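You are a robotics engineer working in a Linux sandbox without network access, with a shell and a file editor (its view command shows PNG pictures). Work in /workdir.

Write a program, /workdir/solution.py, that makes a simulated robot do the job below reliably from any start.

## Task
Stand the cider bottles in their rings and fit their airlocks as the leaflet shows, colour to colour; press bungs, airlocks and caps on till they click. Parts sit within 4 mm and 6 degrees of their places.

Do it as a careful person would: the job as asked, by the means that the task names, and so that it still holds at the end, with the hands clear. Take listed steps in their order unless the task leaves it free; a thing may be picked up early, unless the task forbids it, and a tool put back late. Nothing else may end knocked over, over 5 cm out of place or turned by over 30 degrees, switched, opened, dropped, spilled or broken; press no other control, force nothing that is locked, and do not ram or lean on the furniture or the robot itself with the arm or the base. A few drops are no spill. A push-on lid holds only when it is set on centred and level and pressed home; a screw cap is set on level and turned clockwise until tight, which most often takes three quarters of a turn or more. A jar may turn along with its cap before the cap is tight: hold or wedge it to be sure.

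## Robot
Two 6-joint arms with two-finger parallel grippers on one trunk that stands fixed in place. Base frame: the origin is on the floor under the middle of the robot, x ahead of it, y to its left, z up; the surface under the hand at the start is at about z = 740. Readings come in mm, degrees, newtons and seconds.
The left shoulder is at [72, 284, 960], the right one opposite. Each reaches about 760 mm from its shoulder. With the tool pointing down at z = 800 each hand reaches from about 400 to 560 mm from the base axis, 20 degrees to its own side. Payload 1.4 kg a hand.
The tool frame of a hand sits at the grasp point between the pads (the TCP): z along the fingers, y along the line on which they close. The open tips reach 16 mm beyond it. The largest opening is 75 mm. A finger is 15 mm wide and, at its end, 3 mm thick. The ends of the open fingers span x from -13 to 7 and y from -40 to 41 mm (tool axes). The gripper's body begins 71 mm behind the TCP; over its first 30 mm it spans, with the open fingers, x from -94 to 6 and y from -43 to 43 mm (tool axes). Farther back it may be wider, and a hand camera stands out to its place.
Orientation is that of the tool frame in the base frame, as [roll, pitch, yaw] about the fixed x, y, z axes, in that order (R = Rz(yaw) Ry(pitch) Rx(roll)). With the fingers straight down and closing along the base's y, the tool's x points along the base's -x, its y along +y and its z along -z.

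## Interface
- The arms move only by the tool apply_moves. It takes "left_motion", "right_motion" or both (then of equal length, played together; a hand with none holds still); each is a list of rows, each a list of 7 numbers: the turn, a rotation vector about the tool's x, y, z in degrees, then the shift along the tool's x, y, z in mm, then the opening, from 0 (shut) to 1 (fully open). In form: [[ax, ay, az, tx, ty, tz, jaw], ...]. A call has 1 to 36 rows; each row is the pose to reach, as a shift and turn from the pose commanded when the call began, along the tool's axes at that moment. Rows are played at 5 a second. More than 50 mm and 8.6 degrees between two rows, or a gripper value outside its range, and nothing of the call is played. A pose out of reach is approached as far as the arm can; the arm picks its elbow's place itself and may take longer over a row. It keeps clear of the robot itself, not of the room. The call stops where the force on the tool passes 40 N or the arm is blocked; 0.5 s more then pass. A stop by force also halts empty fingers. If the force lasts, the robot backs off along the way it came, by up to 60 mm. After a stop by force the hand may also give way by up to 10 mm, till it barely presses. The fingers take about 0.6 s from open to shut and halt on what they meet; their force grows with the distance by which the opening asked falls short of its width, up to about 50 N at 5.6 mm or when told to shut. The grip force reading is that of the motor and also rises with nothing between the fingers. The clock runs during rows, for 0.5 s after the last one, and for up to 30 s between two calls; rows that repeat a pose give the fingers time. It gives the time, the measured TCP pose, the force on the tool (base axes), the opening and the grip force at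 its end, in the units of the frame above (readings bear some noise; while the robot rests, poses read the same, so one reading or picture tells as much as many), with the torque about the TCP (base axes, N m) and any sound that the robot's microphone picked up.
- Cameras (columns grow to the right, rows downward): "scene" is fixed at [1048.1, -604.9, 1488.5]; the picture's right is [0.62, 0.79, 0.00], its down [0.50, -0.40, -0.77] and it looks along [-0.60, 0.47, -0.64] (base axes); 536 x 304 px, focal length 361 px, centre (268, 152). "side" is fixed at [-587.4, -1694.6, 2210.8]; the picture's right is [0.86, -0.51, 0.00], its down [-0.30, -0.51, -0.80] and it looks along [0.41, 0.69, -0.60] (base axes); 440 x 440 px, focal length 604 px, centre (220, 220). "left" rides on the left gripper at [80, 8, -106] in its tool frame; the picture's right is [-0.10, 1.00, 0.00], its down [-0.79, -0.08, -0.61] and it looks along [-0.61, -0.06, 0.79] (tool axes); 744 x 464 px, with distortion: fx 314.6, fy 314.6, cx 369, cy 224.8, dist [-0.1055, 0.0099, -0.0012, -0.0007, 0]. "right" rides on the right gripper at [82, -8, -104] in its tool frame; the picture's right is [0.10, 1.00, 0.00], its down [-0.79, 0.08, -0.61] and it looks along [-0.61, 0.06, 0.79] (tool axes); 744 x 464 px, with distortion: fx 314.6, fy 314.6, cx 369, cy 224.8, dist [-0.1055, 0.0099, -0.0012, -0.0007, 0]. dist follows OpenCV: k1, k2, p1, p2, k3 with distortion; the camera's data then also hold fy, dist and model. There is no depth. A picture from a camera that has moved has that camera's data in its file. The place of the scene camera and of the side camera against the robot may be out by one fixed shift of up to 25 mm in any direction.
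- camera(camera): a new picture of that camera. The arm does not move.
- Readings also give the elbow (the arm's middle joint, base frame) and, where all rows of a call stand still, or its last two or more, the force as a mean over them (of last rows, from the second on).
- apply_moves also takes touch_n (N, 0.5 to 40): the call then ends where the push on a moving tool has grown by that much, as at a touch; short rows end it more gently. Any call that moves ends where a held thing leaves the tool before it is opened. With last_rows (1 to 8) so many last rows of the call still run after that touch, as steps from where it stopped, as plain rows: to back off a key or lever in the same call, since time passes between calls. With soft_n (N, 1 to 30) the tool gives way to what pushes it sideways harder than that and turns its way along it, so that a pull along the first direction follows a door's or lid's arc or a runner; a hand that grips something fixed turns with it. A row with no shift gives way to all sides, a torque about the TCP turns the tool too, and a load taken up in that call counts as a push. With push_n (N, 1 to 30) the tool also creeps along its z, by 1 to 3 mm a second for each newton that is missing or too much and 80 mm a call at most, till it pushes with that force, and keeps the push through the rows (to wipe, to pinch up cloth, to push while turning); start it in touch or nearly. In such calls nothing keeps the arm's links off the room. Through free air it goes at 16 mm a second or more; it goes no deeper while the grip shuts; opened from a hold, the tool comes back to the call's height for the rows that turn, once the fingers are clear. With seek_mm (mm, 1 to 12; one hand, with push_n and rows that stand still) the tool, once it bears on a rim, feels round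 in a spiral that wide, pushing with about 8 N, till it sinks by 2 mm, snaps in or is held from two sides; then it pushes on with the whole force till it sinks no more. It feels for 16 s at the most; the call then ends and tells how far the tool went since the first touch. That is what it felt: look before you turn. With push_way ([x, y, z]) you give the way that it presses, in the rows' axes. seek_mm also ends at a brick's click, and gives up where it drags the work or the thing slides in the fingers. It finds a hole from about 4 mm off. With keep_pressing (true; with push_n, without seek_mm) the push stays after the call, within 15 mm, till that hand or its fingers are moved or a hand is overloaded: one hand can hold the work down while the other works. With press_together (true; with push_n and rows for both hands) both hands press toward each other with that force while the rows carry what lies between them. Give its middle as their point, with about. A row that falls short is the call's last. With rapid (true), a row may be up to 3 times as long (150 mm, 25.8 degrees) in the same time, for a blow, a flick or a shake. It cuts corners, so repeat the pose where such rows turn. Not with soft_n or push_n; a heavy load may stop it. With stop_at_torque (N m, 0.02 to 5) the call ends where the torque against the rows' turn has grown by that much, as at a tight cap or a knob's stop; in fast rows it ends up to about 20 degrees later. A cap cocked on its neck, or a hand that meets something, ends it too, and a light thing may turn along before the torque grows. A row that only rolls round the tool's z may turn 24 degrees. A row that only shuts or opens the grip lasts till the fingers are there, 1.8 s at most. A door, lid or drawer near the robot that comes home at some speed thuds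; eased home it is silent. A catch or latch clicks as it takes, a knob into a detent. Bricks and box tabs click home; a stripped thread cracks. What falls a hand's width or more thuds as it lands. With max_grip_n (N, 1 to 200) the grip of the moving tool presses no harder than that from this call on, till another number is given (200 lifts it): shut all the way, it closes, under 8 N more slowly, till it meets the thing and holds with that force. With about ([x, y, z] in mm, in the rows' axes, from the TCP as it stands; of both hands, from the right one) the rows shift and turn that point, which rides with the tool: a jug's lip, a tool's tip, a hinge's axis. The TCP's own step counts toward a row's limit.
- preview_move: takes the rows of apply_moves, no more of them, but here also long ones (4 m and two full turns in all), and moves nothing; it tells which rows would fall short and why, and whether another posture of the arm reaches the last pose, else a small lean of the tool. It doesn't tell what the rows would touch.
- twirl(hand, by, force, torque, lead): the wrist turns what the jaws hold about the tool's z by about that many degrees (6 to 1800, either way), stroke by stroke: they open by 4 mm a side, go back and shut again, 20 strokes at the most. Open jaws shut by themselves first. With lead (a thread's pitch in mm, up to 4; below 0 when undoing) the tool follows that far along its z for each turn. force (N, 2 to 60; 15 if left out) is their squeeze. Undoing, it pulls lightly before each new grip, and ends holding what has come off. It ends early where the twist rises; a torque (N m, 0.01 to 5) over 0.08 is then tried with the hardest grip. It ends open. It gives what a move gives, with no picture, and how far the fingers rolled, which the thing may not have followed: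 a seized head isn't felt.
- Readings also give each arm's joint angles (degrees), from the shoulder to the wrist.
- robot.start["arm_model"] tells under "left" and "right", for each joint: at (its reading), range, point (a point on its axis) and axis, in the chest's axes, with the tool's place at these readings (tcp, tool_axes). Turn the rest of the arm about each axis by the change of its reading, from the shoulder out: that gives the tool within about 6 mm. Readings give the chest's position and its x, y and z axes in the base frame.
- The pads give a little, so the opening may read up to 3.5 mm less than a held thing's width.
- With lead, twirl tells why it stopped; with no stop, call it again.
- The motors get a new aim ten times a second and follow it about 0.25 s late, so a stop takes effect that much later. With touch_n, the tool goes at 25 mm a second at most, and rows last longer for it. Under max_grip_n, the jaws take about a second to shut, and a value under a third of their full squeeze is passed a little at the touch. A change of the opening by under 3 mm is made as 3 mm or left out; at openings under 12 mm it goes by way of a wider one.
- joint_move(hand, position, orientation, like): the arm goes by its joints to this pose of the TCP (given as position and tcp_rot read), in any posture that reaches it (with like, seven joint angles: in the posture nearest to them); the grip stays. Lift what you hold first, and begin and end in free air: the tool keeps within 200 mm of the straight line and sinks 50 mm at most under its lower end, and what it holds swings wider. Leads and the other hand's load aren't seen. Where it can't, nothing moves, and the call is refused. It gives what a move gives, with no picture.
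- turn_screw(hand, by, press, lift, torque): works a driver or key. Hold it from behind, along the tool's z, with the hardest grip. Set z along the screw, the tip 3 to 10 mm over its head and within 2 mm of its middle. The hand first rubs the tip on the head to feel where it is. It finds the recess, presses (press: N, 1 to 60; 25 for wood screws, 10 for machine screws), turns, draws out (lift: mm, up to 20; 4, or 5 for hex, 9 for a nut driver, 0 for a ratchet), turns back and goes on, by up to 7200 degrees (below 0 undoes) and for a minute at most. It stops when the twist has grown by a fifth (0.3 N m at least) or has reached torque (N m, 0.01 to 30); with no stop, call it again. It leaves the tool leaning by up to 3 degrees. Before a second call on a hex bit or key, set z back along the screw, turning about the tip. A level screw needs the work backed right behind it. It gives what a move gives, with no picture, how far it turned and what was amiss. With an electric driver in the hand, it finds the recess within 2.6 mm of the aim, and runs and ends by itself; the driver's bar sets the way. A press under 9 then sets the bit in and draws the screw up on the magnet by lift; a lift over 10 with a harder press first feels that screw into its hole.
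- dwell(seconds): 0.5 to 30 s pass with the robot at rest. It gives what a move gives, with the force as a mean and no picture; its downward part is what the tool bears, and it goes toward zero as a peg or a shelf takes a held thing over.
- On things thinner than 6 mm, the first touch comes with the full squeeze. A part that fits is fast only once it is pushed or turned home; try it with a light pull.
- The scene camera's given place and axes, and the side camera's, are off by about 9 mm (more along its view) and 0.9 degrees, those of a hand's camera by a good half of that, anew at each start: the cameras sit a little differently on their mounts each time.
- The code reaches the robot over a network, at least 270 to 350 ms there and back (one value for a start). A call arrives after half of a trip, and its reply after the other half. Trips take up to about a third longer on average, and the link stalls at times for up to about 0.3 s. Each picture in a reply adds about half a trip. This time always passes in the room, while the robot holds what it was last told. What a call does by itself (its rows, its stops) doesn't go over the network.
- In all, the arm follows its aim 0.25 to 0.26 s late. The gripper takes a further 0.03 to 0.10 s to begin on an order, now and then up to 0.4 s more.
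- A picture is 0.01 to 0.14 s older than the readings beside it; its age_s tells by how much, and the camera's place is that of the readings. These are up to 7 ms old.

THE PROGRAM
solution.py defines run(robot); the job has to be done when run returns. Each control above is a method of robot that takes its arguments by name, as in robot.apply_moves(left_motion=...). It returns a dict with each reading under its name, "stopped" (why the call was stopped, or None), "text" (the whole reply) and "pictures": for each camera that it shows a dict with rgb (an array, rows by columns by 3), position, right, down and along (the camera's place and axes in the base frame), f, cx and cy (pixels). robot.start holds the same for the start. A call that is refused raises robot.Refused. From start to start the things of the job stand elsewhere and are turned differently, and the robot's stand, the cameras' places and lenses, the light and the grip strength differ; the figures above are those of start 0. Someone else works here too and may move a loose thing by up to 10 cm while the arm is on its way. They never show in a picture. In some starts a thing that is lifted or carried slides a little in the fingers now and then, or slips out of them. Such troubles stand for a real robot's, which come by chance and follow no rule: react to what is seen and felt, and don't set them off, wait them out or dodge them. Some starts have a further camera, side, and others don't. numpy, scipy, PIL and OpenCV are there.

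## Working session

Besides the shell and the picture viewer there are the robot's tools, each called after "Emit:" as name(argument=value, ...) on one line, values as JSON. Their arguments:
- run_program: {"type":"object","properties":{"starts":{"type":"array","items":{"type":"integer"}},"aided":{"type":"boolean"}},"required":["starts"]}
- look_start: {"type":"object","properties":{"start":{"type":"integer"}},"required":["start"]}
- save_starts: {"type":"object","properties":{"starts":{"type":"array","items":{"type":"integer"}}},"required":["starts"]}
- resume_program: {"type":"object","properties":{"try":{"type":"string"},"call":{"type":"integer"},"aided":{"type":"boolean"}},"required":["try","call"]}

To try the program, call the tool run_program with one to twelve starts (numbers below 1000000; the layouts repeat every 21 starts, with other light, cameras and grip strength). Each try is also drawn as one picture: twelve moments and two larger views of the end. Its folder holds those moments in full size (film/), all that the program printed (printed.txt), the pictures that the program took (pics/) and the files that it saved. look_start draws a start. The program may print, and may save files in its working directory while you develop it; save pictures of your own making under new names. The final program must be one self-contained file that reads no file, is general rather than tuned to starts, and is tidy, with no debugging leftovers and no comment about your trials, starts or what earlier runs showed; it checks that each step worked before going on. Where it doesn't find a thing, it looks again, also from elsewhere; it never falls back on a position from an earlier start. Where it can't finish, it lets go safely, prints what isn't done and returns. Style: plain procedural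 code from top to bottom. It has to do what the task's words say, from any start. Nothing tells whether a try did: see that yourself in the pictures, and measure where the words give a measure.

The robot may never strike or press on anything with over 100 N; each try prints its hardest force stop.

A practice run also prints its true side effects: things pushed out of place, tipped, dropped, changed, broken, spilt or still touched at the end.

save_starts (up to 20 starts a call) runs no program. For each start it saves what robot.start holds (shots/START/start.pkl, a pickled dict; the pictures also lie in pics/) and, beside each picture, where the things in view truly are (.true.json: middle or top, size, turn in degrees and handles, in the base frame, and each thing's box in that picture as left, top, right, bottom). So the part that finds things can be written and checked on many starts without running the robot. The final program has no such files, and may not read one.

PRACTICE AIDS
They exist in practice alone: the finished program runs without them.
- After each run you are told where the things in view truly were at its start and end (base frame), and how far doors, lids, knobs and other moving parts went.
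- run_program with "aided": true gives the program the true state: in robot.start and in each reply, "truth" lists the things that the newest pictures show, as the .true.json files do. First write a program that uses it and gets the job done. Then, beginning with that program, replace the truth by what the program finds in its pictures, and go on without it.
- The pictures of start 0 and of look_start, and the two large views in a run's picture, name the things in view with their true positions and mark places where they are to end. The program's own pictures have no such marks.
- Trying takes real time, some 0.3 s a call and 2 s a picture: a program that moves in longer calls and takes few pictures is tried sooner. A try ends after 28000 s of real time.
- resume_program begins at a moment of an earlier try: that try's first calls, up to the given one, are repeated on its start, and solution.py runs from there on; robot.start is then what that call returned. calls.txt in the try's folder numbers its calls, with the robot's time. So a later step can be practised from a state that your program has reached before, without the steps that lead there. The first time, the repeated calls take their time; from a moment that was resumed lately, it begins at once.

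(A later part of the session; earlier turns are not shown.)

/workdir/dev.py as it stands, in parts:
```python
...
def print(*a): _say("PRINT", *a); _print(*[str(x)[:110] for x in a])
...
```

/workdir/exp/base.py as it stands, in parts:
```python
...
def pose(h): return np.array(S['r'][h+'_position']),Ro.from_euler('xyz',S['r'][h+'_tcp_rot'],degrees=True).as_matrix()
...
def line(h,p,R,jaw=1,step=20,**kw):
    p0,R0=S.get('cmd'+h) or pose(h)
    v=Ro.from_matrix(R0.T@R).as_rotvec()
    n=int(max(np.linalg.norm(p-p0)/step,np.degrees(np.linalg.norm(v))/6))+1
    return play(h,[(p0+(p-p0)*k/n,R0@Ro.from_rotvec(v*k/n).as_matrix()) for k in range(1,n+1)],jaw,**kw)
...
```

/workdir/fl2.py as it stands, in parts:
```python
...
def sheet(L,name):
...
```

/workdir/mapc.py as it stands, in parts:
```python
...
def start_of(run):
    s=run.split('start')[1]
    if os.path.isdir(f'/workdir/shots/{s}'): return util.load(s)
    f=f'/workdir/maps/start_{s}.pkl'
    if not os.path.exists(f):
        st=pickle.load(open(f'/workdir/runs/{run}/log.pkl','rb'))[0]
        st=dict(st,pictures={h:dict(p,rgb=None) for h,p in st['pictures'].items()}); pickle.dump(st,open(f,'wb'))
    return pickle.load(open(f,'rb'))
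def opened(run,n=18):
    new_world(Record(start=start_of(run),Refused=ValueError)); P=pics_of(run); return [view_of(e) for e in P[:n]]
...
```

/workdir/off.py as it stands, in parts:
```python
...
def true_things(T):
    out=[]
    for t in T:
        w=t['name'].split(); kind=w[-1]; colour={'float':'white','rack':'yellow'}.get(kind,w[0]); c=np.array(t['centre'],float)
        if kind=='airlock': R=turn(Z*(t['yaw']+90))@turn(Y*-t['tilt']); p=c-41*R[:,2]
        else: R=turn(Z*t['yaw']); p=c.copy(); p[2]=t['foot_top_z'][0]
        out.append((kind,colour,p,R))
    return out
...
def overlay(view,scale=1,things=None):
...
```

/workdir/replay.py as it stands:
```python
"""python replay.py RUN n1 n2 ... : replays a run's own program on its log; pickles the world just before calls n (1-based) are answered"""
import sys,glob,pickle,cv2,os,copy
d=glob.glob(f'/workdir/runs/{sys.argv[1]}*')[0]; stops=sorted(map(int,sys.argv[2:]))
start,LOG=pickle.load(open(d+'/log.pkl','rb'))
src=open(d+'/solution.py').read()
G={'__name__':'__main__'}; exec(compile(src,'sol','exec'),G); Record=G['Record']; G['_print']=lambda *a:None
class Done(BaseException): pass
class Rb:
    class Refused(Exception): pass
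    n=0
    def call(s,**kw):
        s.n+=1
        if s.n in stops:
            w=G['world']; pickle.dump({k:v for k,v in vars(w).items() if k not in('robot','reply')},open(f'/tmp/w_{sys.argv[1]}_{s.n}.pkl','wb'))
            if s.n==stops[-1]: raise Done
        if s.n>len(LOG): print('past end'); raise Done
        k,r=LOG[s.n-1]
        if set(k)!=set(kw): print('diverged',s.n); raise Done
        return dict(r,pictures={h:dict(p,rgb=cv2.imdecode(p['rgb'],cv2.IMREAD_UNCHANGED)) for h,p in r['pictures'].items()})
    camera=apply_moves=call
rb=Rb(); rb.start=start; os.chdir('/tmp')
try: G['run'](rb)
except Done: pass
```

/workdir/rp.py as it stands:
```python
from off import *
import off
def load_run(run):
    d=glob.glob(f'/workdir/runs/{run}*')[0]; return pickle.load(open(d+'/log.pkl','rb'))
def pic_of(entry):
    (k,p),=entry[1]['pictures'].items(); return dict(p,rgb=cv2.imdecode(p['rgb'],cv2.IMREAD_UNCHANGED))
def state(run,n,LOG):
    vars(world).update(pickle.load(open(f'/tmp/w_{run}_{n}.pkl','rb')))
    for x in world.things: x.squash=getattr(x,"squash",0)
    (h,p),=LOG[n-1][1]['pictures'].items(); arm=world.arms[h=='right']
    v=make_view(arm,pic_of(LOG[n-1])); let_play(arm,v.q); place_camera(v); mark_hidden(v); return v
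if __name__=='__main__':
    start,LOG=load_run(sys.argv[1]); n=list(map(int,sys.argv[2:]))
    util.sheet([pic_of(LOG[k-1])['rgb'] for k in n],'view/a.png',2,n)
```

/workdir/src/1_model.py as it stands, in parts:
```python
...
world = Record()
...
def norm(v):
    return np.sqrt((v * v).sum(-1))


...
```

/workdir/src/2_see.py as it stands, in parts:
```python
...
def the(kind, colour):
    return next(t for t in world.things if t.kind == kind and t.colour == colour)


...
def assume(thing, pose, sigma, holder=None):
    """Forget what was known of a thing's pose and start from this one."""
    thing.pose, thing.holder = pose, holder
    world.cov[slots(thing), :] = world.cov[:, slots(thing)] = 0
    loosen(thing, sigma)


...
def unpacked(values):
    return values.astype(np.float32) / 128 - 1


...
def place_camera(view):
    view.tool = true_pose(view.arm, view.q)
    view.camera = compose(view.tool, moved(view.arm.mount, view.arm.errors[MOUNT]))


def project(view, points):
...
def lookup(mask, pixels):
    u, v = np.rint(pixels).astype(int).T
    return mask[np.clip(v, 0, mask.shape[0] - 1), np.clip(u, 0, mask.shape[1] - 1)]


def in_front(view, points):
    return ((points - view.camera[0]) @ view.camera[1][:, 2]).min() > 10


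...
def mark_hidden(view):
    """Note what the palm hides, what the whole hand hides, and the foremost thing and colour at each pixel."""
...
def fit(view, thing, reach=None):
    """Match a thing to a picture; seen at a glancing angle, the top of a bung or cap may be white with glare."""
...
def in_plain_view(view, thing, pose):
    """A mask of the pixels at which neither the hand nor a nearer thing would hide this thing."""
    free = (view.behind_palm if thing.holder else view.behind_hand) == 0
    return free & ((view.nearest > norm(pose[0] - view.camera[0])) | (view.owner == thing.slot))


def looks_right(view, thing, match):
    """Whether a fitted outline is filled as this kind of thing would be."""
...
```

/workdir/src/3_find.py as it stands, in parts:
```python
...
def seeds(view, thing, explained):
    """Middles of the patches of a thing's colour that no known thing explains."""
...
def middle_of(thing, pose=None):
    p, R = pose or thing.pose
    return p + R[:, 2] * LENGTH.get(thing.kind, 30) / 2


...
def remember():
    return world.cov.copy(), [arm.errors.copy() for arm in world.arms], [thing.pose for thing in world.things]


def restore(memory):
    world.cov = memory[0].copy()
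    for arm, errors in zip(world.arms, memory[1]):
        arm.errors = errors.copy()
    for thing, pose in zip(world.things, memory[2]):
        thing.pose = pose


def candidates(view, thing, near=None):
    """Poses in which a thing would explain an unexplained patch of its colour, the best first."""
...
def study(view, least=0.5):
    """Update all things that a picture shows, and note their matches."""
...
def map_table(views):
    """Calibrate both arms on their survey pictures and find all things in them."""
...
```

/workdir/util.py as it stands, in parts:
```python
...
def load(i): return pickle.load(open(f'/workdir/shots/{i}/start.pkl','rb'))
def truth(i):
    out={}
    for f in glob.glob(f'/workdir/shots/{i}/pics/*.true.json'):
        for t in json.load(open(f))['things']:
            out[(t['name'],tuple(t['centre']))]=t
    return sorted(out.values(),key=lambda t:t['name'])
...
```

Emit:
run_program(starts=[531147,847306,229886,477050,546159,1069,1090,1079,1050], aided=true)

```text
start 531147: the program ran to its end; ended at 1129 s after 592 calls; force stops 0; side effects: none; picture: runs/054_start531147/film.png
truly, at the start (base frame, mm): red trial bottle middle [386.0, 257.0, 812.0], turned -85.0 degrees; airlock float middle [710.0, -216.0, 762.0], turned -72.0 degrees; green trial bottle middle [644.0, -39.0, 812.0], turned -142.0 degrees; airlock float middle [437.0, -245.0, 762.0], turned -77.0 degrees; blue trial bottle middle [624.0, 81.0, 812.0], turned -90.0 degrees; airlock float middle [697.0, -117.0, 762.0], turned -122.0 degrees; red bung middle [720.0, -417.0, 753.0], turned -53.0 degrees; red airlock middle [590.0, -154.0, 757.0], turned -4.0 degrees; red airlock cap middle [329.0, -166.0, 747.0], turned -23.0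 degrees; green bung middle [652.0, -175.0, 753.0], turned -172.0 degrees; green airlock middle [536.0, -448.0, 757.0], turned 6.0 degrees; green airlock cap middle [492.0, -462.0, 747.0], turned -111.0 degrees; blue bung middle [418.0, -416.0, 753.0], turned -42.0 degrees; blue airlock middle [415.0, -548.0, 757.0], turned 32.0 degrees; blue airlock cap middle [379.0, -92.0, 747.0], turned -53.0 degrees; airlock rack middle [610.0, -350.0, 755.0], turned -90.0 degrees
truly, at the end (base frame, mm): red trial bottle middle [500.0, 49.0, 832.0], turned -107.0 degrees; airlock float middle [500.0, -49.0, 959.0], turned -13.0 degrees; green trial bottle middle [499.0, -50.0, 832.0], turned -136.0 degrees; airlock float middle [499.0, -150.0, 959.0], turned -66.0 degrees; blue trial bottle middle [501.0, -150.0, 832.0], turned -105.0 degrees; airlock float middle [501.0, 50.0, 959.0], turned -129.0 degrees; red bung middle [500.0, 49.0, 906.0], turned -1.0 degrees; red airlock middle [500.0, 49.0, 944.0], turned -121.0 degrees; red airlock cap middle [500.0, 49.0, 983.0], turned 6.0 degrees; green bung middle [499.0, -50.0, 906.0], turned -165.0 degrees; green airlock middle [499.0, -50.0, 944.0], turned -93.0 degrees; green airlock cap middle [499.0, -50.0, 983.0], turned -60.0 degrees; blue bung middle [501.0, -150.0, 906.0], turned -2.0 degrees; blue airlock middle [501.0, -150.0, 944.0], turned -144.0 degrees; blue airlock cap middle [501.0, -150.0, 983.0], turned -67.0 degrees
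All three bottles are fitted.
calls 592 pics 134 t 1129 cpu 74

start 847306: the program ran to its end; ended at 1326 s after 701 calls; force stops 0; side effects: none; picture: runs/054_start847306/film.png
truly, at the start (base frame, mm): red trial bottle middle [348.0, 501.0, 812.0], turned 9.0 degrees; airlock float middle [498.0, -273.0, 762.0], turned -152.0 degrees; green trial bottle middle [624.0, 633.0, 812.0], turned -71.0 degrees; airlock float middle [566.0, -27.0, 762.0], turned -78.0 degrees; blue trial bottle middle [404.0, 318.0, 812.0], turned 80.0 degrees; airlock float middle [677.0, 190.0, 762.0], turned -31.0 degrees; red bung middle [536.0, -145.0, 753.0], turned 51.0 degrees; red airlock middle [344.0, 147.0, 757.0], turned -27.0 degrees; red airlock cap middle [602.0, 209.0, 747.0], turned 49.0 degrees; green bung middle [658.0, -212.0, 753.0], turned -32.0 degrees; green airlock middle [721.0, -47.0, 757.0], turned 86.0 degrees; green airlock cap middle [513.0, 52.0, 747.0], turned 76.0 degrees; blue bung middle [388.0, -103.0, 753.0], turned 89.0 degrees; blue airlock middle [424.0, -222.0, 757.0], turned -141.0 degrees; blue airlock cap middle [383.0, 95.0, 747.0], turned 146.0 degrees
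truly, at the end (base frame, mm): red trial bottle middle [500.0, 400.0, 832.0], turned -14.0 degrees; airlock float middle [498.0, 201.0, 959.0], turned -93.0 degrees; green trial bottle middle [499.0, 300.0, 832.0], turned -52.0 degrees; airlock float middle [498.0, 299.0, 959.0], turned -46.0 degrees; blue trial bottle middle [500.0, 200.0, 832.0], turned 64.0 degrees; airlock float middle [501.0, 399.0, 959.0], turned -7.0 degrees; red bung middle [500.0, 400.0, 906.0], turned 107.0 degrees; red airlock middle [500.0, 400.0, 944.0], turned -162.0 degrees; red airlock cap middle [500.0, 400.0, 983.0], turned 72.0 degrees; green bung middle [499.0, 300.0, 906.0], turned 51.0 degrees; green airlock middle [499.0, 300.0, 944.0], turned 169.0 degrees; green airlock cap middle [499.0, 300.0, 983.0], turned 103.0 degrees; blue bung middle [500.0, 200.0, 906.0], turned 129.0 degrees; blue airlock middle [500.0, 200.0, 944.0], turned 167.0 degrees; blue airlock cap middle [500.0, 200.0, 983.0], turned 166.0 degrees
All three bottles are fitted.
calls 701 pics 156 t 1326 cpu 89

start 229886: the program ran to its end; ended at 1164 s after 613 calls; force stops 0; side effects: none; picture: runs/054_start229886/film.png
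truly, at the start (base frame, mm): red trial bottle middle [477.0, 330.0, 812.0], turned 156.0 degrees; airlock float middle [706.0, -69.0, 762.0], turned 98.0 degrees; green trial bottle middle [364.0, 179.0, 812.0], turned 60.0 degrees; airlock float middle [637.0, 36.0, 762.0], turned -93.0 degrees; blue trial bottle middle [616.0, 133.0, 812.0], turned -61.0 degrees; airlock float middle [279.0, -333.0, 762.0], turned 175.0 degrees; red bung middle [635.0, -102.0, 753.0], turned 169.0 degrees; red airlock middle [568.0, -406.0, 757.0], turned 13.0 degrees; red airlock cap middle [309.0, -57.0, 747.0], turned -40.0 degrees; green bung middle [681.0, -489.0, 753.0], turned -74.0 degrees; green airlock middle [447.0, -449.0, 757.0], turned 19.0 degrees; green airlock cap middle [367.0, -346.0, 747.0], turned -127.0 degrees; blue bung middle [490.0, -554.0, 753.0], turned 2.0 degrees; blue airlock middle [374.0, -353.0, 771.0], turned 130.0 degrees; blue airlock cap middle [350.0, 70.0, 747.0], turned 81.0 degrees
truly, at the end (base frame, mm): red trial bottle middle [499.0, 99.0, 832.0], turned 128.0 degrees; airlock float middle [498.0, 100.0, 959.0], turned 101.0 degrees; green trial bottle middle [501.0, 0.0, 832.0], turned 37.0 degrees; airlock float middle [501.0, 0.0, 959.0], turned -54.0 degrees; blue trial bottle middle [498.0, -101.0, 832.0], turned -88.0 degrees; airlock float middle [497.0, -100.0, 959.0], turned -156.0 degrees; red bung middle [499.0, 99.0, 906.0], turned 172.0 degrees; red airlock middle [499.0, 99.0, 944.0], turned 144.0 degrees; red airlock cap middle [499.0, 99.0, 983.0], turned -10.0 degrees; green bung middle [501.0, 0.0, 906.0], turned -37.0 degrees; green airlock middle [501.0, 0.0, 944.0], turned 174.0 degrees; green airlock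 cap middle [501.0, 0.0, 983.0], turned -84.0 degrees; blue bung middle [498.0, -101.0, 906.0], turned 54.0 degrees; blue airlock middle [498.0, -101.0, 944.0], turned -139.0 degrees; blue airlock cap middle [498.0, -101.0, 983.0], turned 53.0 degrees
All three bottles are fitted.
calls 613 pics 139 t 1164 cpu 71

start 477050: the program ran to its end; ended at 1212 s after 652 calls; force stops 0; side effects: none; picture: runs/054_start477050/film.png
truly, at the start (base frame, mm): red trial bottle middle [368.0, 550.0, 812.0], turned 108.0 degrees; airlock float middle [358.0, 218.0, 762.0], turned 39.0 degrees; green trial bottle middle [354.0, 387.0, 812.0], turned -4.0 degrees; airlock float middle [605.0, 234.0, 762.0], turned 9.0 degrees; blue trial bottle middle [604.0, 587.0, 812.0], turned -83.0 degrees; airlock float middle [438.0, -203.0, 762.0], turned -47.0 degrees; red bung middle [683.0, -26.0, 753.0], turned 3.0 degrees; red airlock middle [684.0, 112.0, 757.0], turned -55.0 degrees; red airlock cap middle [298.0, 132.0, 747.0], turned -91.0 degrees; green bung middle [529.0, -97.0, 753.0], turned -172.0 degrees; green airlock middle [473.0, 3.0, 757.0], turned 82.0 degrees; green airlock cap middle [387.0, 12.0, 747.0], turned 8.0 degrees; blue bung middle [445.0, -88.0, 753.0], turned -100.0 degrees; blue airlock middle [298.0, 134.0, 771.0], turned -143.0 degrees; blue airlock cap middle [681.0, 290.0, 747.0], turned -100.0 degrees
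truly, at the end (base frame, mm): red trial bottle middle [499.0, 399.0, 832.0], turned 81.0 degrees; airlock float middle [502.0, 198.0, 959.0], turned 24.0 degrees; green trial bottle middle [500.0, 299.0, 832.0], turned -21.0 degrees; airlock float middle [499.0, 400.0, 959.0], turned 96.0 degrees; blue trial bottle middle [501.0, 198.0, 832.0], turned -124.0 degrees; airlock float middle [499.0, 300.0, 959.0], turned 10.0 degrees; red bung middle [499.0, 399.0, 906.0], turned 34.0 degrees; red airlock middle [499.0, 399.0, 944.0], turned -154.0 degrees; red airlock cap middle [499.0, 399.0, 983.0], turned -32.0 degrees; green bung middle [500.0, 299.0, 906.0], turned -134.0 degrees; green airlock middle [500.0, 299.0, 944.0], turned 175.0 degrees; green airlock cap middle [500.0, 299.0, 983.0], turned 50.0 degrees; blue bung middle [501.0, 198.0, 906.0], turned -91.0 degrees; blue airlock middle [501.0, 198.0, 944.0], turned 147.0 degrees; blue airlock cap middle [501.0, 198.0, 983.0], turned -116.0 degrees
red airlock: it has moved
white float: no free way
All three bottles are fitted.
calls 652 pics 152 t 1212 cpu 92

start 546159: the program ran to its end; ended at 1315 s after 667 calls; force stops 0; side effects: none; picture: runs/054_start546159/film.png
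truly, at the start (base frame, mm): red trial bottle middle [574.0, 340.0, 812.0], turned 86.0 degrees; airlock float middle [717.0, -146.0, 762.0], turned 38.0 degrees; green trial bottle middle [366.0, 151.0, 812.0], turned -94.0 degrees; airlock float middle [294.0, -199.0, 762.0], turned -13.0 degrees; blue trial bottle middle [342.0, 282.0, 812.0], turned -137.0 degrees; airlock float middle [463.0, -109.0, 762.0], turned -97.0 degrees; red bung middle [544.0, -436.0, 753.0], turned -117.0 degrees; red airlock middle [570.0, -104.0, 757.0], turned -97.0 degrees; red airlock cap middle [445.0, -227.0, 747.0], turned 168.0 degrees; green bung middle [764.0, -349.0, 753.0], turned -106.0 degrees; green airlock middle [726.0, -391.0, 757.0], turned 14.0 degrees; green airlock cap middle [627.0, -37.0, 747.0], turned 1.0 degrees; blue bung middle [487.0, -367.0, 753.0], turned -8.0 degrees; blue airlock middle [621.0, 68.0, 757.0], turned 118.0 degrees; blue airlock cap middle [387.0, -125.0, 747.0], turned -24.0 degrees; airlock rack middle [589.0, -213.0, 755.0], turned -89.0 degrees
truly, at the end (base frame, mm): red trial bottle middle [499.0, 200.0, 832.0], turned 68.0 degrees; airlock float middle [498.0, 202.0, 959.0], turned 111.0 degrees; green trial bottle middle [501.0, 101.0, 832.0], turned -92.0 degrees; airlock float middle [501.0, 2.0, 959.0], turned 18.0 degrees; blue trial bottle middle [501.0, 0.0, 832.0], turned -177.0 degrees; airlock float middle [499.0, 103.0, 959.0], turned -97.0 degrees; red bung middle [499.0, 200.0, 906.0], turned -36.0 degrees; red airlock middle [499.0, 200.0, 944.0], turned 174.0 degrees; red airlock cap middle [499.0, 200.0, 983.0], turned -152.0 degrees; green bung middle [501.0, 101.0, 906.0], turned -62.0 degrees;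 green airlock middle [501.0, 101.0, 944.0], turned 158.0 degrees; green airlock cap middle [501.0, 101.0, 983.0], turned 7.0 degrees; blue bung middle [501.0, 0.0, 906.0], turned 35.0 degrees; blue airlock middle [501.0, 0.0, 944.0], turned 121.0 degrees; blue airlock cap middle [501.0, 0.0, 983.0], turned -5.0 degrees
All three bottles are fitted.
calls 667 pics 146 t 1315 cpu 96

start 1069: the program ran to its end; ended at 1851 s after 904 calls; force stops 0; side effects: none; picture: runs/054_start1069/film.png
truly, at the start (base frame, mm): red trial bottle middle [348.0, 501.0, 812.0], turned 9.0 degrees; airlock float middle [498.0, -273.0, 762.0], turned -152.0 degrees; green trial bottle middle [624.0, 633.0, 812.0], turned -71.0 degrees; airlock float middle [566.0, -27.0, 762.0], turned -78.0 degrees; blue trial bottle middle [404.0, 318.0, 812.0], turned 80.0 degrees; airlock float middle [677.0, 190.0, 762.0], turned -31.0 degrees; red bung middle [536.0, -145.0, 753.0], turned 51.0 degrees; red airlock middle [344.0, 147.0, 757.0], turned -27.0 degrees; red airlock cap middle [602.0, 209.0, 747.0], turned 49.0 degrees; green bung middle [658.0, -212.0, 753.0], turned -32.0 degrees; green airlock middle [721.0, -47.0, 757.0], turned 86.0 degrees; green airlock cap middle [513.0, 52.0, 747.0], turned 76.0 degrees; blue bung middle [388.0, -103.0, 753.0], turned 89.0 degrees; blue airlock middle [424.0, -222.0, 757.0], turned -141.0 degrees; blue airlock cap middle [383.0, 95.0, 747.0], turned 146.0 degrees; airlock rack middle [650.0, -4.0, 755.0], turned -91.0 degrees
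truly, at the end (base frame, mm): red trial bottle middle [501.0, 400.0, 832.0], turned -13.0 degrees; airlock float middle [500.0, 198.0, 959.0], turned -96.0 degrees; green trial bottle middle [501.0, 299.0, 832.0], turned 68.0 degrees; airlock float middle [500.0, 301.0, 959.0], turned -43.0 degrees; blue trial bottle middle [500.0, 199.0, 832.0], turned 64.0 degrees; airlock float middle [502.0, 401.0, 959.0], turned -3.0 degrees; red bung middle [501.0, 400.0, 906.0], turned 106.0 degrees; red airlock middle [501.0, 400.0, 944.0], turned -167.0 degrees; red airlock cap middle [501.0, 400.0, 983.0], turned 71.0 degrees; green bung middle [501.0, 299.0, 906.0], turned 52.0 degrees; green airlock middle [501.0, 299.0, 944.0], turned 166.0 degrees; green airlock cap middle [501.0, 299.0, 983.0], turned 105.0 degrees; blue bung middle [500.0, 199.0, 906.0], turned 127.0 degrees; blue airlock middle [500.0, 199.0, 944.0], turned 170.0 degrees; blue airlock cap middle [500.0, 199.0, 983.0], turned 166.0 degrees
green bottle: it slipped from the fingers
green bottle: not found
green bottle: no hand can get at it
green bottle: no hand can get at it
green bottle: no hand can get at it
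green bottle: no hand can get at it
All three bottles are fitted.
calls 904 pics 246 t 1851 cpu 127

start 1090: the program ran to its end; ended at 1280 s after 606 calls; force stops 0; side effects: none; picture: runs/054_start1090/film.png
truly, at the start (base frame, mm): red trial bottle middle [348.0, 501.0, 812.0], turned 9.0 degrees; airlock float middle [498.0, -273.0, 762.0], turned -152.0 degrees; green trial bottle middle [624.0, 633.0, 812.0], turned -71.0 degrees; airlock float middle [566.0, -27.0, 762.0], turned -78.0 degrees; blue trial bottle middle [404.0, 318.0, 812.0], turned 80.0 degrees; airlock float middle [677.0, 190.0, 762.0], turned -31.0 degrees; red bung middle [536.0, -145.0, 753.0], turned 51.0 degrees; red airlock middle [344.0, 147.0, 757.0], turned -27.0 degrees; red airlock cap middle [602.0, 209.0, 747.0], turned 49.0 degrees; green bung middle [658.0, -212.0, 753.0], turned -32.0 degrees; green airlock middle [721.0, -47.0, 757.0], turned 86.0 degrees; green airlock cap middle [513.0, 52.0, 747.0], turned 76.0 degrees; blue bung middle [388.0, -103.0, 753.0], turned 89.0 degrees; blue airlock middle [424.0, -222.0, 757.0], turned -141.0 degrees; blue airlock cap middle [383.0, 95.0, 747.0], turned 146.0 degrees
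truly, at the end (base frame, mm): red trial bottle middle [499.0, 399.0, 832.0], turned -13.0 degrees; airlock float middle [498.0, -273.0, 762.0], turned -152.0 degrees; green trial bottle middle [499.0, 299.0, 832.0], turned -55.0 degrees; airlock float middle [566.0, -27.0, 762.0], turned -78.0 degrees; blue trial bottle middle [500.0, 199.0, 832.0], turned 64.0 degrees; airlock float middle [346.0, 629.0, 762.0], turned 29.0 degrees; red bung middle [499.0, 399.0, 906.0], turned 106.0 degrees; red airlock middle [499.0, 399.0, 944.0], turned 138.0 degrees; red airlock cap middle [390.0, 202.0, 747.0], turned 42.0 degrees; green bung middle [499.0, 299.0, 906.0], turned 55.0 degrees; green airlock middle [721.0, -47.0, 757.0], turned 86.0 degrees; green airlock cap middle [513.0, 52.0, 747.0], turned 76.0 degrees; blue bung middle [500.0, 199.0, 906.0], turned 128.0 degrees; blue airlock middle [500.0, 199.0, 944.0], turned 179.0 degrees; blue airlock cap middle [383.0, 95.0, 747.0], turned 146.0 degrees
green airlock: it is not where it was
green airlock: it is not where it was
red airlock: it has moved
green airlock: it is not where it was
green airlock: it is not where it was
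green airlock: it is not where it was
green airlock: it is not where it was
green airlock: it is not where it was
green airlock: it is not where it was
green airlock: it is not where it was
green airlock: it is not where it was
green airlock: it is not where it was
Not fitted: red cap, green cap, blue cap, green airlock, white float, white float, white float
calls 606 pics 170 t 1280 cpu 93

start 1079: the program ran to its end; ended at 1433 s after 770 calls; force stops 0; side effects: none; picture: runs/054_start1079/film.png
truly, at the start (base frame, mm): red trial bottle middle [348.0, 626.0, 812.0], turned 42.0 degrees; airlock float middle [365.0, -272.0, 762.0], turned -139.0 degrees; green trial bottle middle [353.0, 196.0, 812.0], turned 69.0 degrees; airlock float middle [689.0, 47.0, 762.0], turned -157.0 degrees; blue trial bottle middle [405.0, 333.0, 812.0], turned -5.0 degrees; airlock float middle [488.0, -81.0, 762.0], turned 90.0 degrees; red bung middle [570.0, -301.0, 753.0], turned 9.0 degrees; red airlock middle [659.0, 167.0, 757.0], turned 130.0 degrees; red airlock cap middle [385.0, -124.0, 747.0], turned -171.0 degrees; green bung middle [670.0, -42.0, 753.0], turned 92.0 degrees; green airlock middle [685.0, -281.0, 757.0], turned -129.0 degrees; green airlock cap middle [413.0, -38.0, 747.0], turned 127.0 degrees; blue bung middle [703.0, -166.0, 753.0], turned -35.0 degrees; blue airlock middle [504.0, -159.0, 757.0], turned -33.0 degrees; blue airlock cap middle [637.0, -328.0, 747.0], turned 175.0 degrees
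truly, at the end (base frame, mm): red trial bottle middle [499.0, 299.0, 832.0], turned 165.0 degrees; airlock float middle [500.0, 101.0, 959.0], turned -101.0 degrees; green trial bottle middle [501.0, 200.0, 832.0], turned 76.0 degrees; airlock float middle [498.0, 298.0, 959.0], turned -116.0 degrees; blue trial bottle middle [501.0, 100.0, 832.0], turned -35.0 degrees; airlock float middle [501.0, 199.0, 959.0], turned 110.0 degrees; red bung middle [499.0, 299.0, 906.0], turned 96.0 degrees; red airlock middle [499.0, 299.0, 944.0], turned 176.0 degrees; red airlock cap middle [499.0, 299.0, 983.0], turned -118.0 degrees; green bung middle [501.0, 200.0, 906.0], turned 100.0 degrees; green airlock middle [501.0, 200.0, 944.0], turned 178.0 degrees; green airlock cap middle [501.0, 200.0, 983.0], turned 159.0 degrees; blue bung middle [501.0, 100.0, 906.0], turned -16.0 degrees; blue airlock middle [501.0, 100.0, 944.0], turned 166.0 degrees; blue airlock cap middle [501.0, 100.0, 983.0], turned -142.0 degrees
red bottle: it slipped from the fingers
All three bottles are fitted.
calls 770 pics 168 t 1433 cpu 92

start 1050: the program ran to its end; ended at 1169 s after 616 calls; force stops 0; side effects: none; picture: runs/054_start1050/film.png
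truly, at the start (base frame, mm): red trial bottle middle [316.0, 210.0, 812.0], turned -42.0 degrees; airlock float middle [316.0, -224.0, 762.0], turned 169.0 degrees; green trial bottle middle [641.0, -34.0, 812.0], turned 47.0 degrees; airlock float middle [488.0, -501.0, 762.0], turned 174.0 degrees; blue trial bottle middle [628.0, 107.0, 812.0], turned 46.0 degrees; airlock float middle [739.0, -301.0, 762.0], turned -62.0 degrees; red bung middle [262.0, -297.0, 753.0], turned -41.0 degrees; red airlock middle [524.0, -539.0, 757.0], turned 75.0 degrees; red airlock cap middle [336.0, -394.0, 747.0], turned -163.0 degrees; green bung middle [321.0, -492.0, 753.0], turned -78.0 degrees; green airlock middle [522.0, -249.0, 757.0], turned -110.0 degrees; green airlock cap middle [495.0, -595.0, 747.0], turned 54.0 degrees; blue bung middle [532.0, -426.0, 753.0], turned -126.0 degrees; blue airlock middle [599.0, -146.0, 757.0], turned -10.0 degrees; blue airlock cap middle [463.0, -331.0, 747.0], turned 29.0 degrees
truly, at the end (base frame, mm): red trial bottle middle [498.0, 50.0, 832.0], turned -67.0 degrees; airlock float middle [497.0, -147.0, 959.0], turned 152.0 degrees; green trial bottle middle [499.0, -49.0, 832.0], turned 52.0 degrees; airlock float middle [498.0, -50.0, 959.0], turned -131.0 degrees; blue trial bottle middle [499.0, -149.0, 832.0], turned 28.0 degrees; airlock float middle [497.0, 52.0, 959.0], turned 15.0 degrees; red bung middle [498.0, 50.0, 906.0], turned -2.0 degrees; red airlock middle [498.0, 50.0, 944.0], turned 28.0 degrees; red airlock cap middle [498.0, 50.0, 983.0], turned -85.0 degrees; green bung middle [499.0, -49.0, 906.0], turned 53.0 degrees; green airlock middle [499.0, -49.0, 944.0], turned 85.0 degrees; green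 airlock cap middle [499.0, -49.0, 983.0], turned 118.0 degrees; blue bung middle [499.0, -149.0, 906.0], turned -94.0 degrees; blue airlock middle [499.0, -149.0, 944.0], turned 164.0 degrees; blue airlock cap middle [499.0, -149.0, 983.0], turned 52.0 degrees
green bung: it has moved
green bung: it has moved
All three bottles are fitted.
calls 616 pics 136 t 1169 cpu 64
```

```bash
cd /workdir; grep -n "air-g" runs/054_start1090/trace.txt | sed -E 's/ +/ /g; s/\[ /[/g' | cut -c1-190 | head -40
```

```text
9: 37 77.3 locate air-g None true[[721.0, -47.0, 757.0]]
15: 51 131.0 locate air-g 0.75 est[720.9 -44.9 756.9] t89 err[-0.1 2.1 -0.1] t90
20: 68 181.0 locate air-g None true[[721.0, -47.0, 757.0]]
22: 70 183.8 locate air-g None true[[721.0, -47.0, 757.0]]
33: 88 223.0 locate air-g None true[[721.0, -47.0, 757.0]]
76:155 341.4 locate air-g 0.91 est[763.7 -57.7 754.7] t74 err[42.7 -10.7 -2.3] t90
93:182 389.6 locate air-g None true[[721.0, -47.0, 757.0]]
95:184 392.5 locate air-g None true[[721.0, -47.0, 757.0]]
100:189 401.3 locate air-g None true[[721.0, -47.0, 757.0]]
102:192 411.1 locate air-g None true[[721.0, -47.0, 757.0]]
107:200 432.9 locate air-g None true[[721.0, -47.0, 757.0]]
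109:202 435.8 locate air-g None true[[721.0, -47.0, 757.0]]
114:207 444.6 locate air-g None true[[721.0, -47.0, 757.0]]
129:240 498.6 locate air-g None true[[721.0, -47.0, 757.0]]
131:242 501.6 locate air-g None true[[721.0, -47.0, 757.0]]
136:249 512.7 locate air-g None true[[721.0, -47.0, 757.0]]
151:288 577.6 locate air-g None true[[721.0, -47.0, 757.0]]
153:290 580.5 locate air-g None true[[721.0, -47.0, 757.0]]
158:295 589.1 locate air-g None true[[721.0, -47.0, 757.0]]
172:325 634.4 pick air-g ('r', [22.0, 715.0, 770.0, -40.0, 56.0, 28.0], np.float64(34.0))
173:328 646.5 locate air-g None true[[721.0, -47.0, 757.0]]
174:328 646.5 look air-g UNSEEN[0.36 n41 s1.7] est[758.9 -52.9 755.4] t72 err[37.9 -5.9 -1.6] t90
177:328 646.5 search air-g 
178:333 663.3 locate air-g None true[[721.0, -47.0, 757.0]]
179:336 674.0 locate air-g None true[[721.0, -47.0, 757.0]]
180:340 681.8 locate air-g 0.66 est[725.4 -46.3 754.9] t90 err[4.4 0.7 -2.1] t90
181:340 681.8 pick air-g ('r', [22.0, 683.0, 761.0, -17.0, 46.0, 20.0], np.float64(17.0))
182:342 688.1 locate air-g None true[[721.0, -47.0, 757.0]]
183:342 688.1 look air-g[0.57 n47 s1.3] est[725.1 -46.4 755.1] t90 err[4.1 0.6 -1.9] t90
184:344 691.0 locate air-g None true[[721.0, -47.0, 757.0]]
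185:344 691.0 look air-g UNSEEN[0.28 n13 s1.6] est[725.1 -46.4 755.1] t90 err[4.1 0.6 -1.9] t90
188:345 693.4 search air-g 
189:349 698.8 locate air-g None true[[721.0, -47.0, 757.0]]
190:351 702.0 locate air-g 0.83 est[726.9 -46.8 753.6] t89 err[5.9 0.2 -3.4] t90
230:415 832.9 locate air-g None true[[721.0, -47.0, 757.0]]
254:453 906.7 locate air-g None true[[721.0, -47.0, 757.0]]
265:473 941.7 pick air-g ('r', [21.0, 703.0, 763.0, -15.0, 52.0, 20.0], np.float64(34.0))
266:477 954.9 locate air-g None true[[721.0, -47.0, 757.0]]
267:477 954.9 look air-g UNSEEN[0.66 n57 s0.6] est[723.4 -46.6 757. ] t89 err[2.4 0.4 -0. ] t90
270:477 954.9 search air-g 
```

```bash
cd /workdir && export OMP_NUM_THREADS=1 && grep -n "look air-g" runs/054_start1090/trace.txt | sed -E 's/ +/ /g; s/\[ /[/g; s/est\[[^]]*\]//' | cut -c1-120 | tail -14; python replay.py 054_start1090 155 328 342 344 477 && cat > t78.py <<'E'
from rp import *
run='054_start1090'; start,LOG=load_run(run); ims=[]; names=[]
for n in (155,328,342,344,477):
    v=state(run,n,LOG); t=the('airlock','green')
    T=[x for x in true_things(util.truth(19)) if x[:2]==('airlock','green')][0]; assume(t,T[2:],[2,2,1,2,2,3]); mark_hidden(v)
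    m=fit(v,t); 
    if m:
        region=m.line.coloured[m.line.ids]&in_plain_view(v,t,m.pose); ins=unpacked(v.tints['green'][region])
        print(n,round(m.score,2),round(m.line.share,2),m.surprise.round(1),(ins>.08).mean().round(2),np.percentile(ins,[10,30,50,70]),looks_right(v,t,m)); t.pose=m.pose
    u=project(v,middle_of(t)); im=overlay(v,2,[t]); M=np.float32([[1,0,160-2*u[0]],[0,1,160-2*u[1]]])
    ims.append(cv2.warpAffine(im,M,(320,320))); names.append(n)
util.sheet(ims,'view/a.png',3,names)
E
python t78.py
```

```text
183:342 688.1 look air-g[0.57 n47 s1.3]  t90 err[4.1 0.6 -1.9] t90
185:344 691.0 look air-g UNSEEN[0.28 n13 s1.6]  t90 err[4.1 0.6 -1.9] t90
267:477 954.9 look air-g UNSEEN[0.66 n57 s0.6]  t89 err[2.4 0.4 -0. ] t90
276:493 996.6 look air-g[0.58 n49 s1.7]  t89 err[3.8 -0.4 -0.2] t90
278:495 999.5 look air-g UNSEEN[0.02 n1 s0.1]  t89 err[3.8 -0.4 -0.2] t90
287:511 1041.2 look air-g UNSEEN[0.36 n41 s1.3]  t88 err[4.6 -1. -1.5] t90
296:527 1082.8 look air-g UNSEEN[0.33 n23 s2.5]  t89 err[5.3 -1.2 -1.4] t90
305:543 1124.6 look air-g UNSEEN[0.35 n19 s1.8]  t88 err[4.5 -1.2 -1.5] t90
314:559 1166.2 look air-g[0.54 n46 s1.4]  t90 err[2.5 -0.7 1.8] t90
316:561 1169.1 look air-g UNSEEN[0.26 n15 s7.8]  t90 err[2.5 -0.7 1.8] t90
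325:577 1210.7 look air-g UNSEEN[0.37 n27 s2.0]  t89 err[4.9 -1.1 -1.4] t90
334:593 1252.5 look air-g[0.57 n47 s1.1]  t89 err[4. 0.5 -0. ] t90
336:595 1255.4 look air-g UNSEEN[0.22 n12 s9.2]  t89 err[4. 0.5 -0. ] t90
344:604 1270.4 look air-g UNSEEN[0.39 n22 s1.4]  t89 err[4.7 -0.7 -2.6] t90Traceback (most recent call last):
  File "/workdir/t78.py", line 4, in <module>
    v=state(run,n,LOG); t=the('airlock','green')
  File "/workdir/rp.py", line 8, in state
    vars(world).update(pickle.load(open(f'/tmp/w_{run}_{n}.pkl','rb')))
                                   ~~~~^^^^^^^^^^^^^^^^^^^^^^^^^^^^^^
FileNotFoundError: [Errno 2] No such file or directory: '/tmp/w_054_start1090_155.pkl'
```

View /workdir/view/a.png

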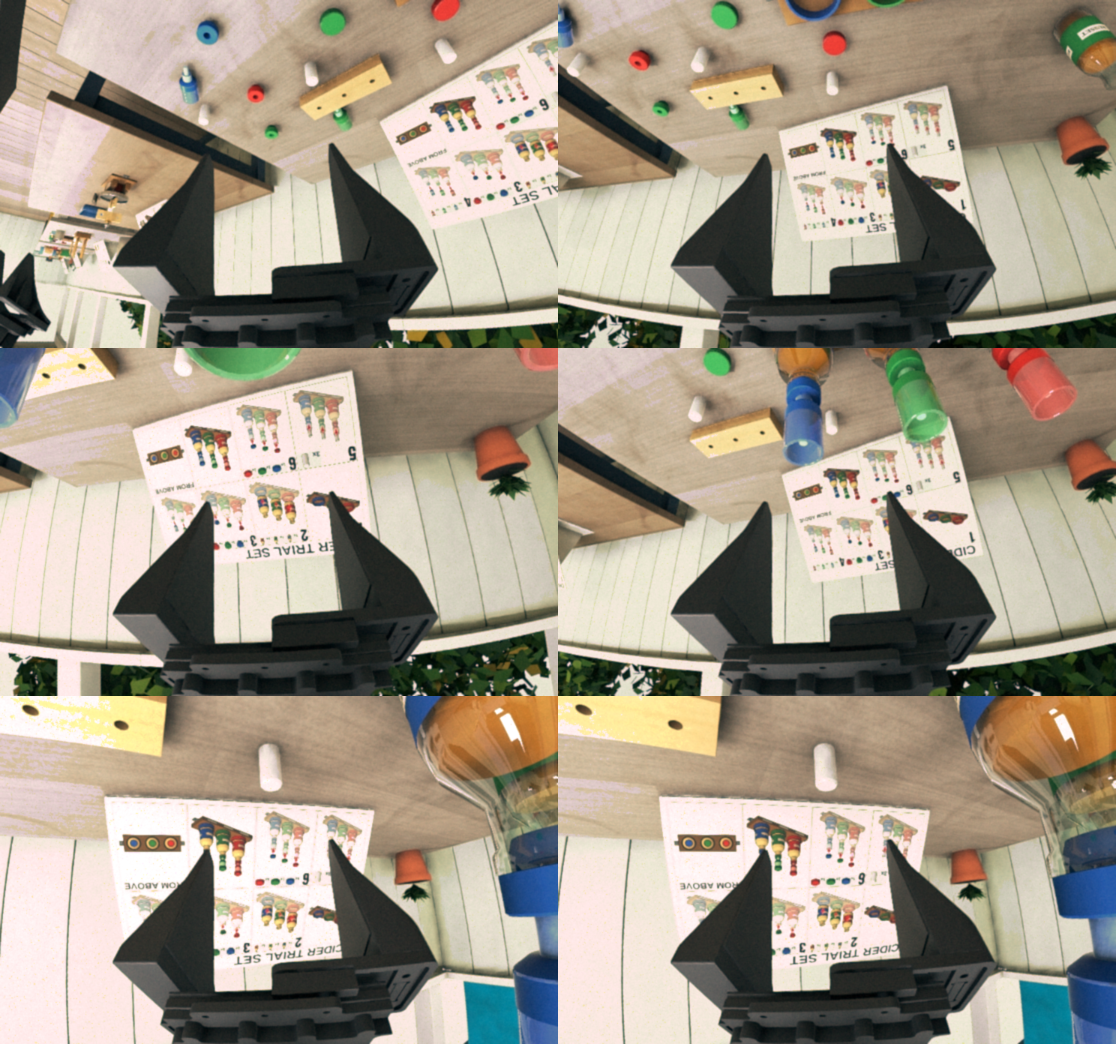

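```bash
cd /workdir && export OMP_NUM_THREADS=1 && sed -i "s|^src=open(d+'/solution.py').read()|for h in('left','right'): start['pictures'][h]['rgb']=cv2.imread(f'{d}/pics/000_{h}.png')[...,::-1].copy()\nsrc=open(d+'/solution.py').read()|" replay.py && python - <<'E'
s=open('/workdir/mapc.py').read()
s=s.replace("    return pickle.load(open(f,'rb'))\ndef opened","    st=pickle.load(open(f,'rb'))\n    for h in('left','right'): st['pictures'][h]['rgb']=cv2.imread(f'/workdir/runs/{run}/pics/000_{h}.png')[...,::-1].copy()\n    return st\ndef opened")
open('/workdir/mapc.py','w').write(s)
E
python replay.py 054_start1090 155 328 342 344 477 && python t78.py
```

```text
155 0.53 1.0 2.1 0.64 [0.01 0.03 0.19 0.28] False
328 0.57 1.0 1.8 0.65 [-0.06 -0.04  0.22  0.33] False
342 0.57 1.0 1.9 0.71 [-0.04  0.1   0.27  0.31] True
344 0.33 0.81 1.5 0.35 [-0.06 -0.05 -0.04  0.23] False
477 0.58 1.0 2.1 0.66 [-0.05 -0.03  0.26  0.32] False
```

View /workdir/view/a.png

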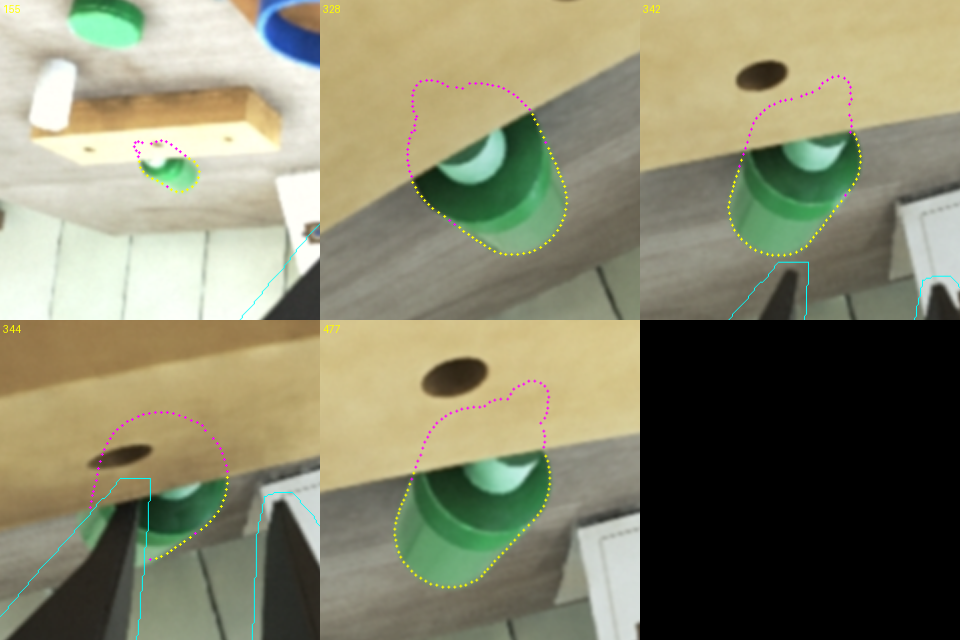

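```bash
cd /workdir && export OMP_NUM_THREADS=1 && grep "rac-y" runs/054_start1090/trace.txt | cut -c1-150 | head; grep -c "rac-y None" runs/*/trace.txt | grep -v ":0" | awk -F'[/:]' '$2>"035"{printf "%s:%s ", $2,$4}'; cat > t79.py <<'E'
from mapc import *
run='054_start1090'; V=opened(run,32); map_table(V[:18]); print([t.kind+t.colour for t in world.things if not t.pose])
for v in V[18:]: study(v)
t=the('rack','yellow'); T=[x for x in true_things(util.truth(19)) if x[0]=='rack'][0]; print(T[2],t.pose and t.pose[0]); ims=[];names=[]
for v in V:
    t.pose=None; place_camera(v); mark_hidden(v); p=T[2]+30*Z; u=project(v,p)
    if not(in_front(v,p[None]) and 0<u[0]<744 and 0<u[1]<464) or lookup(v.behind_hand,u[None])[0]: continue
    mem=remember(); assume(t,T[2:],[3,3,.4,.3,.3,2]); m=fit(v,t); s=None
    if m:
        region=m.line.coloured[m.line.ids]&in_plain_view(v,t,m.pose); ins=unpacked(v.tints['yellow'][region])
        s=round(m.score,2),round(m.line.share,2),(ins>.08).mean().round(2),np.median(ins).round(2),np.median(v.rgb[region],0),np.median(v.rgb[:200:4,::4],(0,1))
    restore(mem)
    print(v.n,v.arm.name[0],*(s or [None]),[round(norm((x-p)[:2])) for x in seeds(v,t,0*v.behind_hand) if norm((x-p)[:2])<90],len(candidates(v,t,p)))
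    ims.append(cv2.warpAffine(v.rgb,np.float32([[1.3,0,110-1.3*u[0]],[0,1.3,80-1.3*u[1]]]),(220,160))); names.append(v.n)
util.sheet(ims,'view/a.png',6,names)
E
python t79.py
```

```text
 37   77.3    locate rac-y None  true[[650.0, -4.0, 755.0]]
 51  131.0    locate rac-y None 
 66  170.7    locate rac-y None 
 66  170.7    locate rac-y None 
036_start429:2 036_start433:3 036_start440:3 036_start445:3 036_start448:3 036_start457:1 037_start3017:2 037_start376951:3 037_start50123:3 037_start654159:2 037_start778820:1 037_start834820:1 038_start131883:6 038_start21619:7 038_start221352:3 038_start71681:3 038_start828148:4 039_start150541:2 039_start228623:3 039_start466678:1 039_start524271:2 039_start564393:3 039_start688532:6 039_start87463:3 040_start120707:4 040_start150541:1 040_start228623:8 040_start466678:1 040_start758502:1 041_start102864:4 041_start286069:1 041_start608905:1 041_start701660:5 041_start799316:3 041_start908452:1 042_start112877:3 042_start371468:1 042_start405235:7 042_start566475:14 042_start873931:6 043_start102864:6 043_start878511:1 044_start158827:1 044_start385694:4 044_start590090:17 044_start721464:2 044_start827596:2 044_start890718:1 045_start679834:2 046_start159982:15 046_start210105:1 046_start314151:1 046_start655497:3 046_start814771:5 046_start912730:5 046_start978274:1 054_start1069:12 054_start1079:1 054_start1090:4 054_start229886:3 054_start477050:7 054_start847306:28 ['airlockgreen', 'rackyellow']
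[650.  -4. 740.] None
10 l 0.34 0.65 0.85 0.1 [255. 253. 215.] [229. 228. 219.] [22] 0
15 l 0.48 1.0 0.45 0.08 [255. 255. 221.] [222. 220. 209.] [39] 0
17 l 0.32 1.0 0.24 0.05 [255. 255. 229.] [225. 224. 211.] [] 0
23 l 0.62 1.0 0.89 0.11 [255. 255. 213.] [221. 219. 208.] [13] 2
26 l None [88, 33] 0
37 r 0.49 1.0 0.35 0.08 [238. 238. 206.] [200. 201. 190.] [33] 0
40 r 0.4 1.0 0.24 0.07 [255. 254. 220.] [204. 203. 189.] [69] 0
45 r 0.31 1.0 0.29 0.07 [227. 225. 195.] [189. 190. 179.] [] 0
48 r 0.87 1.0 0.87 0.1 [210. 203. 159.] [144. 134. 115.] [10] 2
61 r 0.71 0.88 0.28 0.08 [228. 222. 178.] [151. 152. 134.] [] 0
64 r 0.59 0.96 0.76 0.09 [241. 239. 199.] [190. 191. 180.] [9] 0
66 r 0.37 1.0 0.18 0.07 [227. 227. 200.] [179. 168. 143.] [] 0
80 l 0.6 0.85 0.84 0.09 [253. 248. 203.] [198. 198. 183.] [89, 2] 0
82 l 0.92 0.95 0.9 0.11 [255. 255. 210.] [198. 194. 176.] [14] 2
85 l 0.38 1.0 0.6 0.09 [255. 255. 220.] [227. 224. 214.] [4] 0
```

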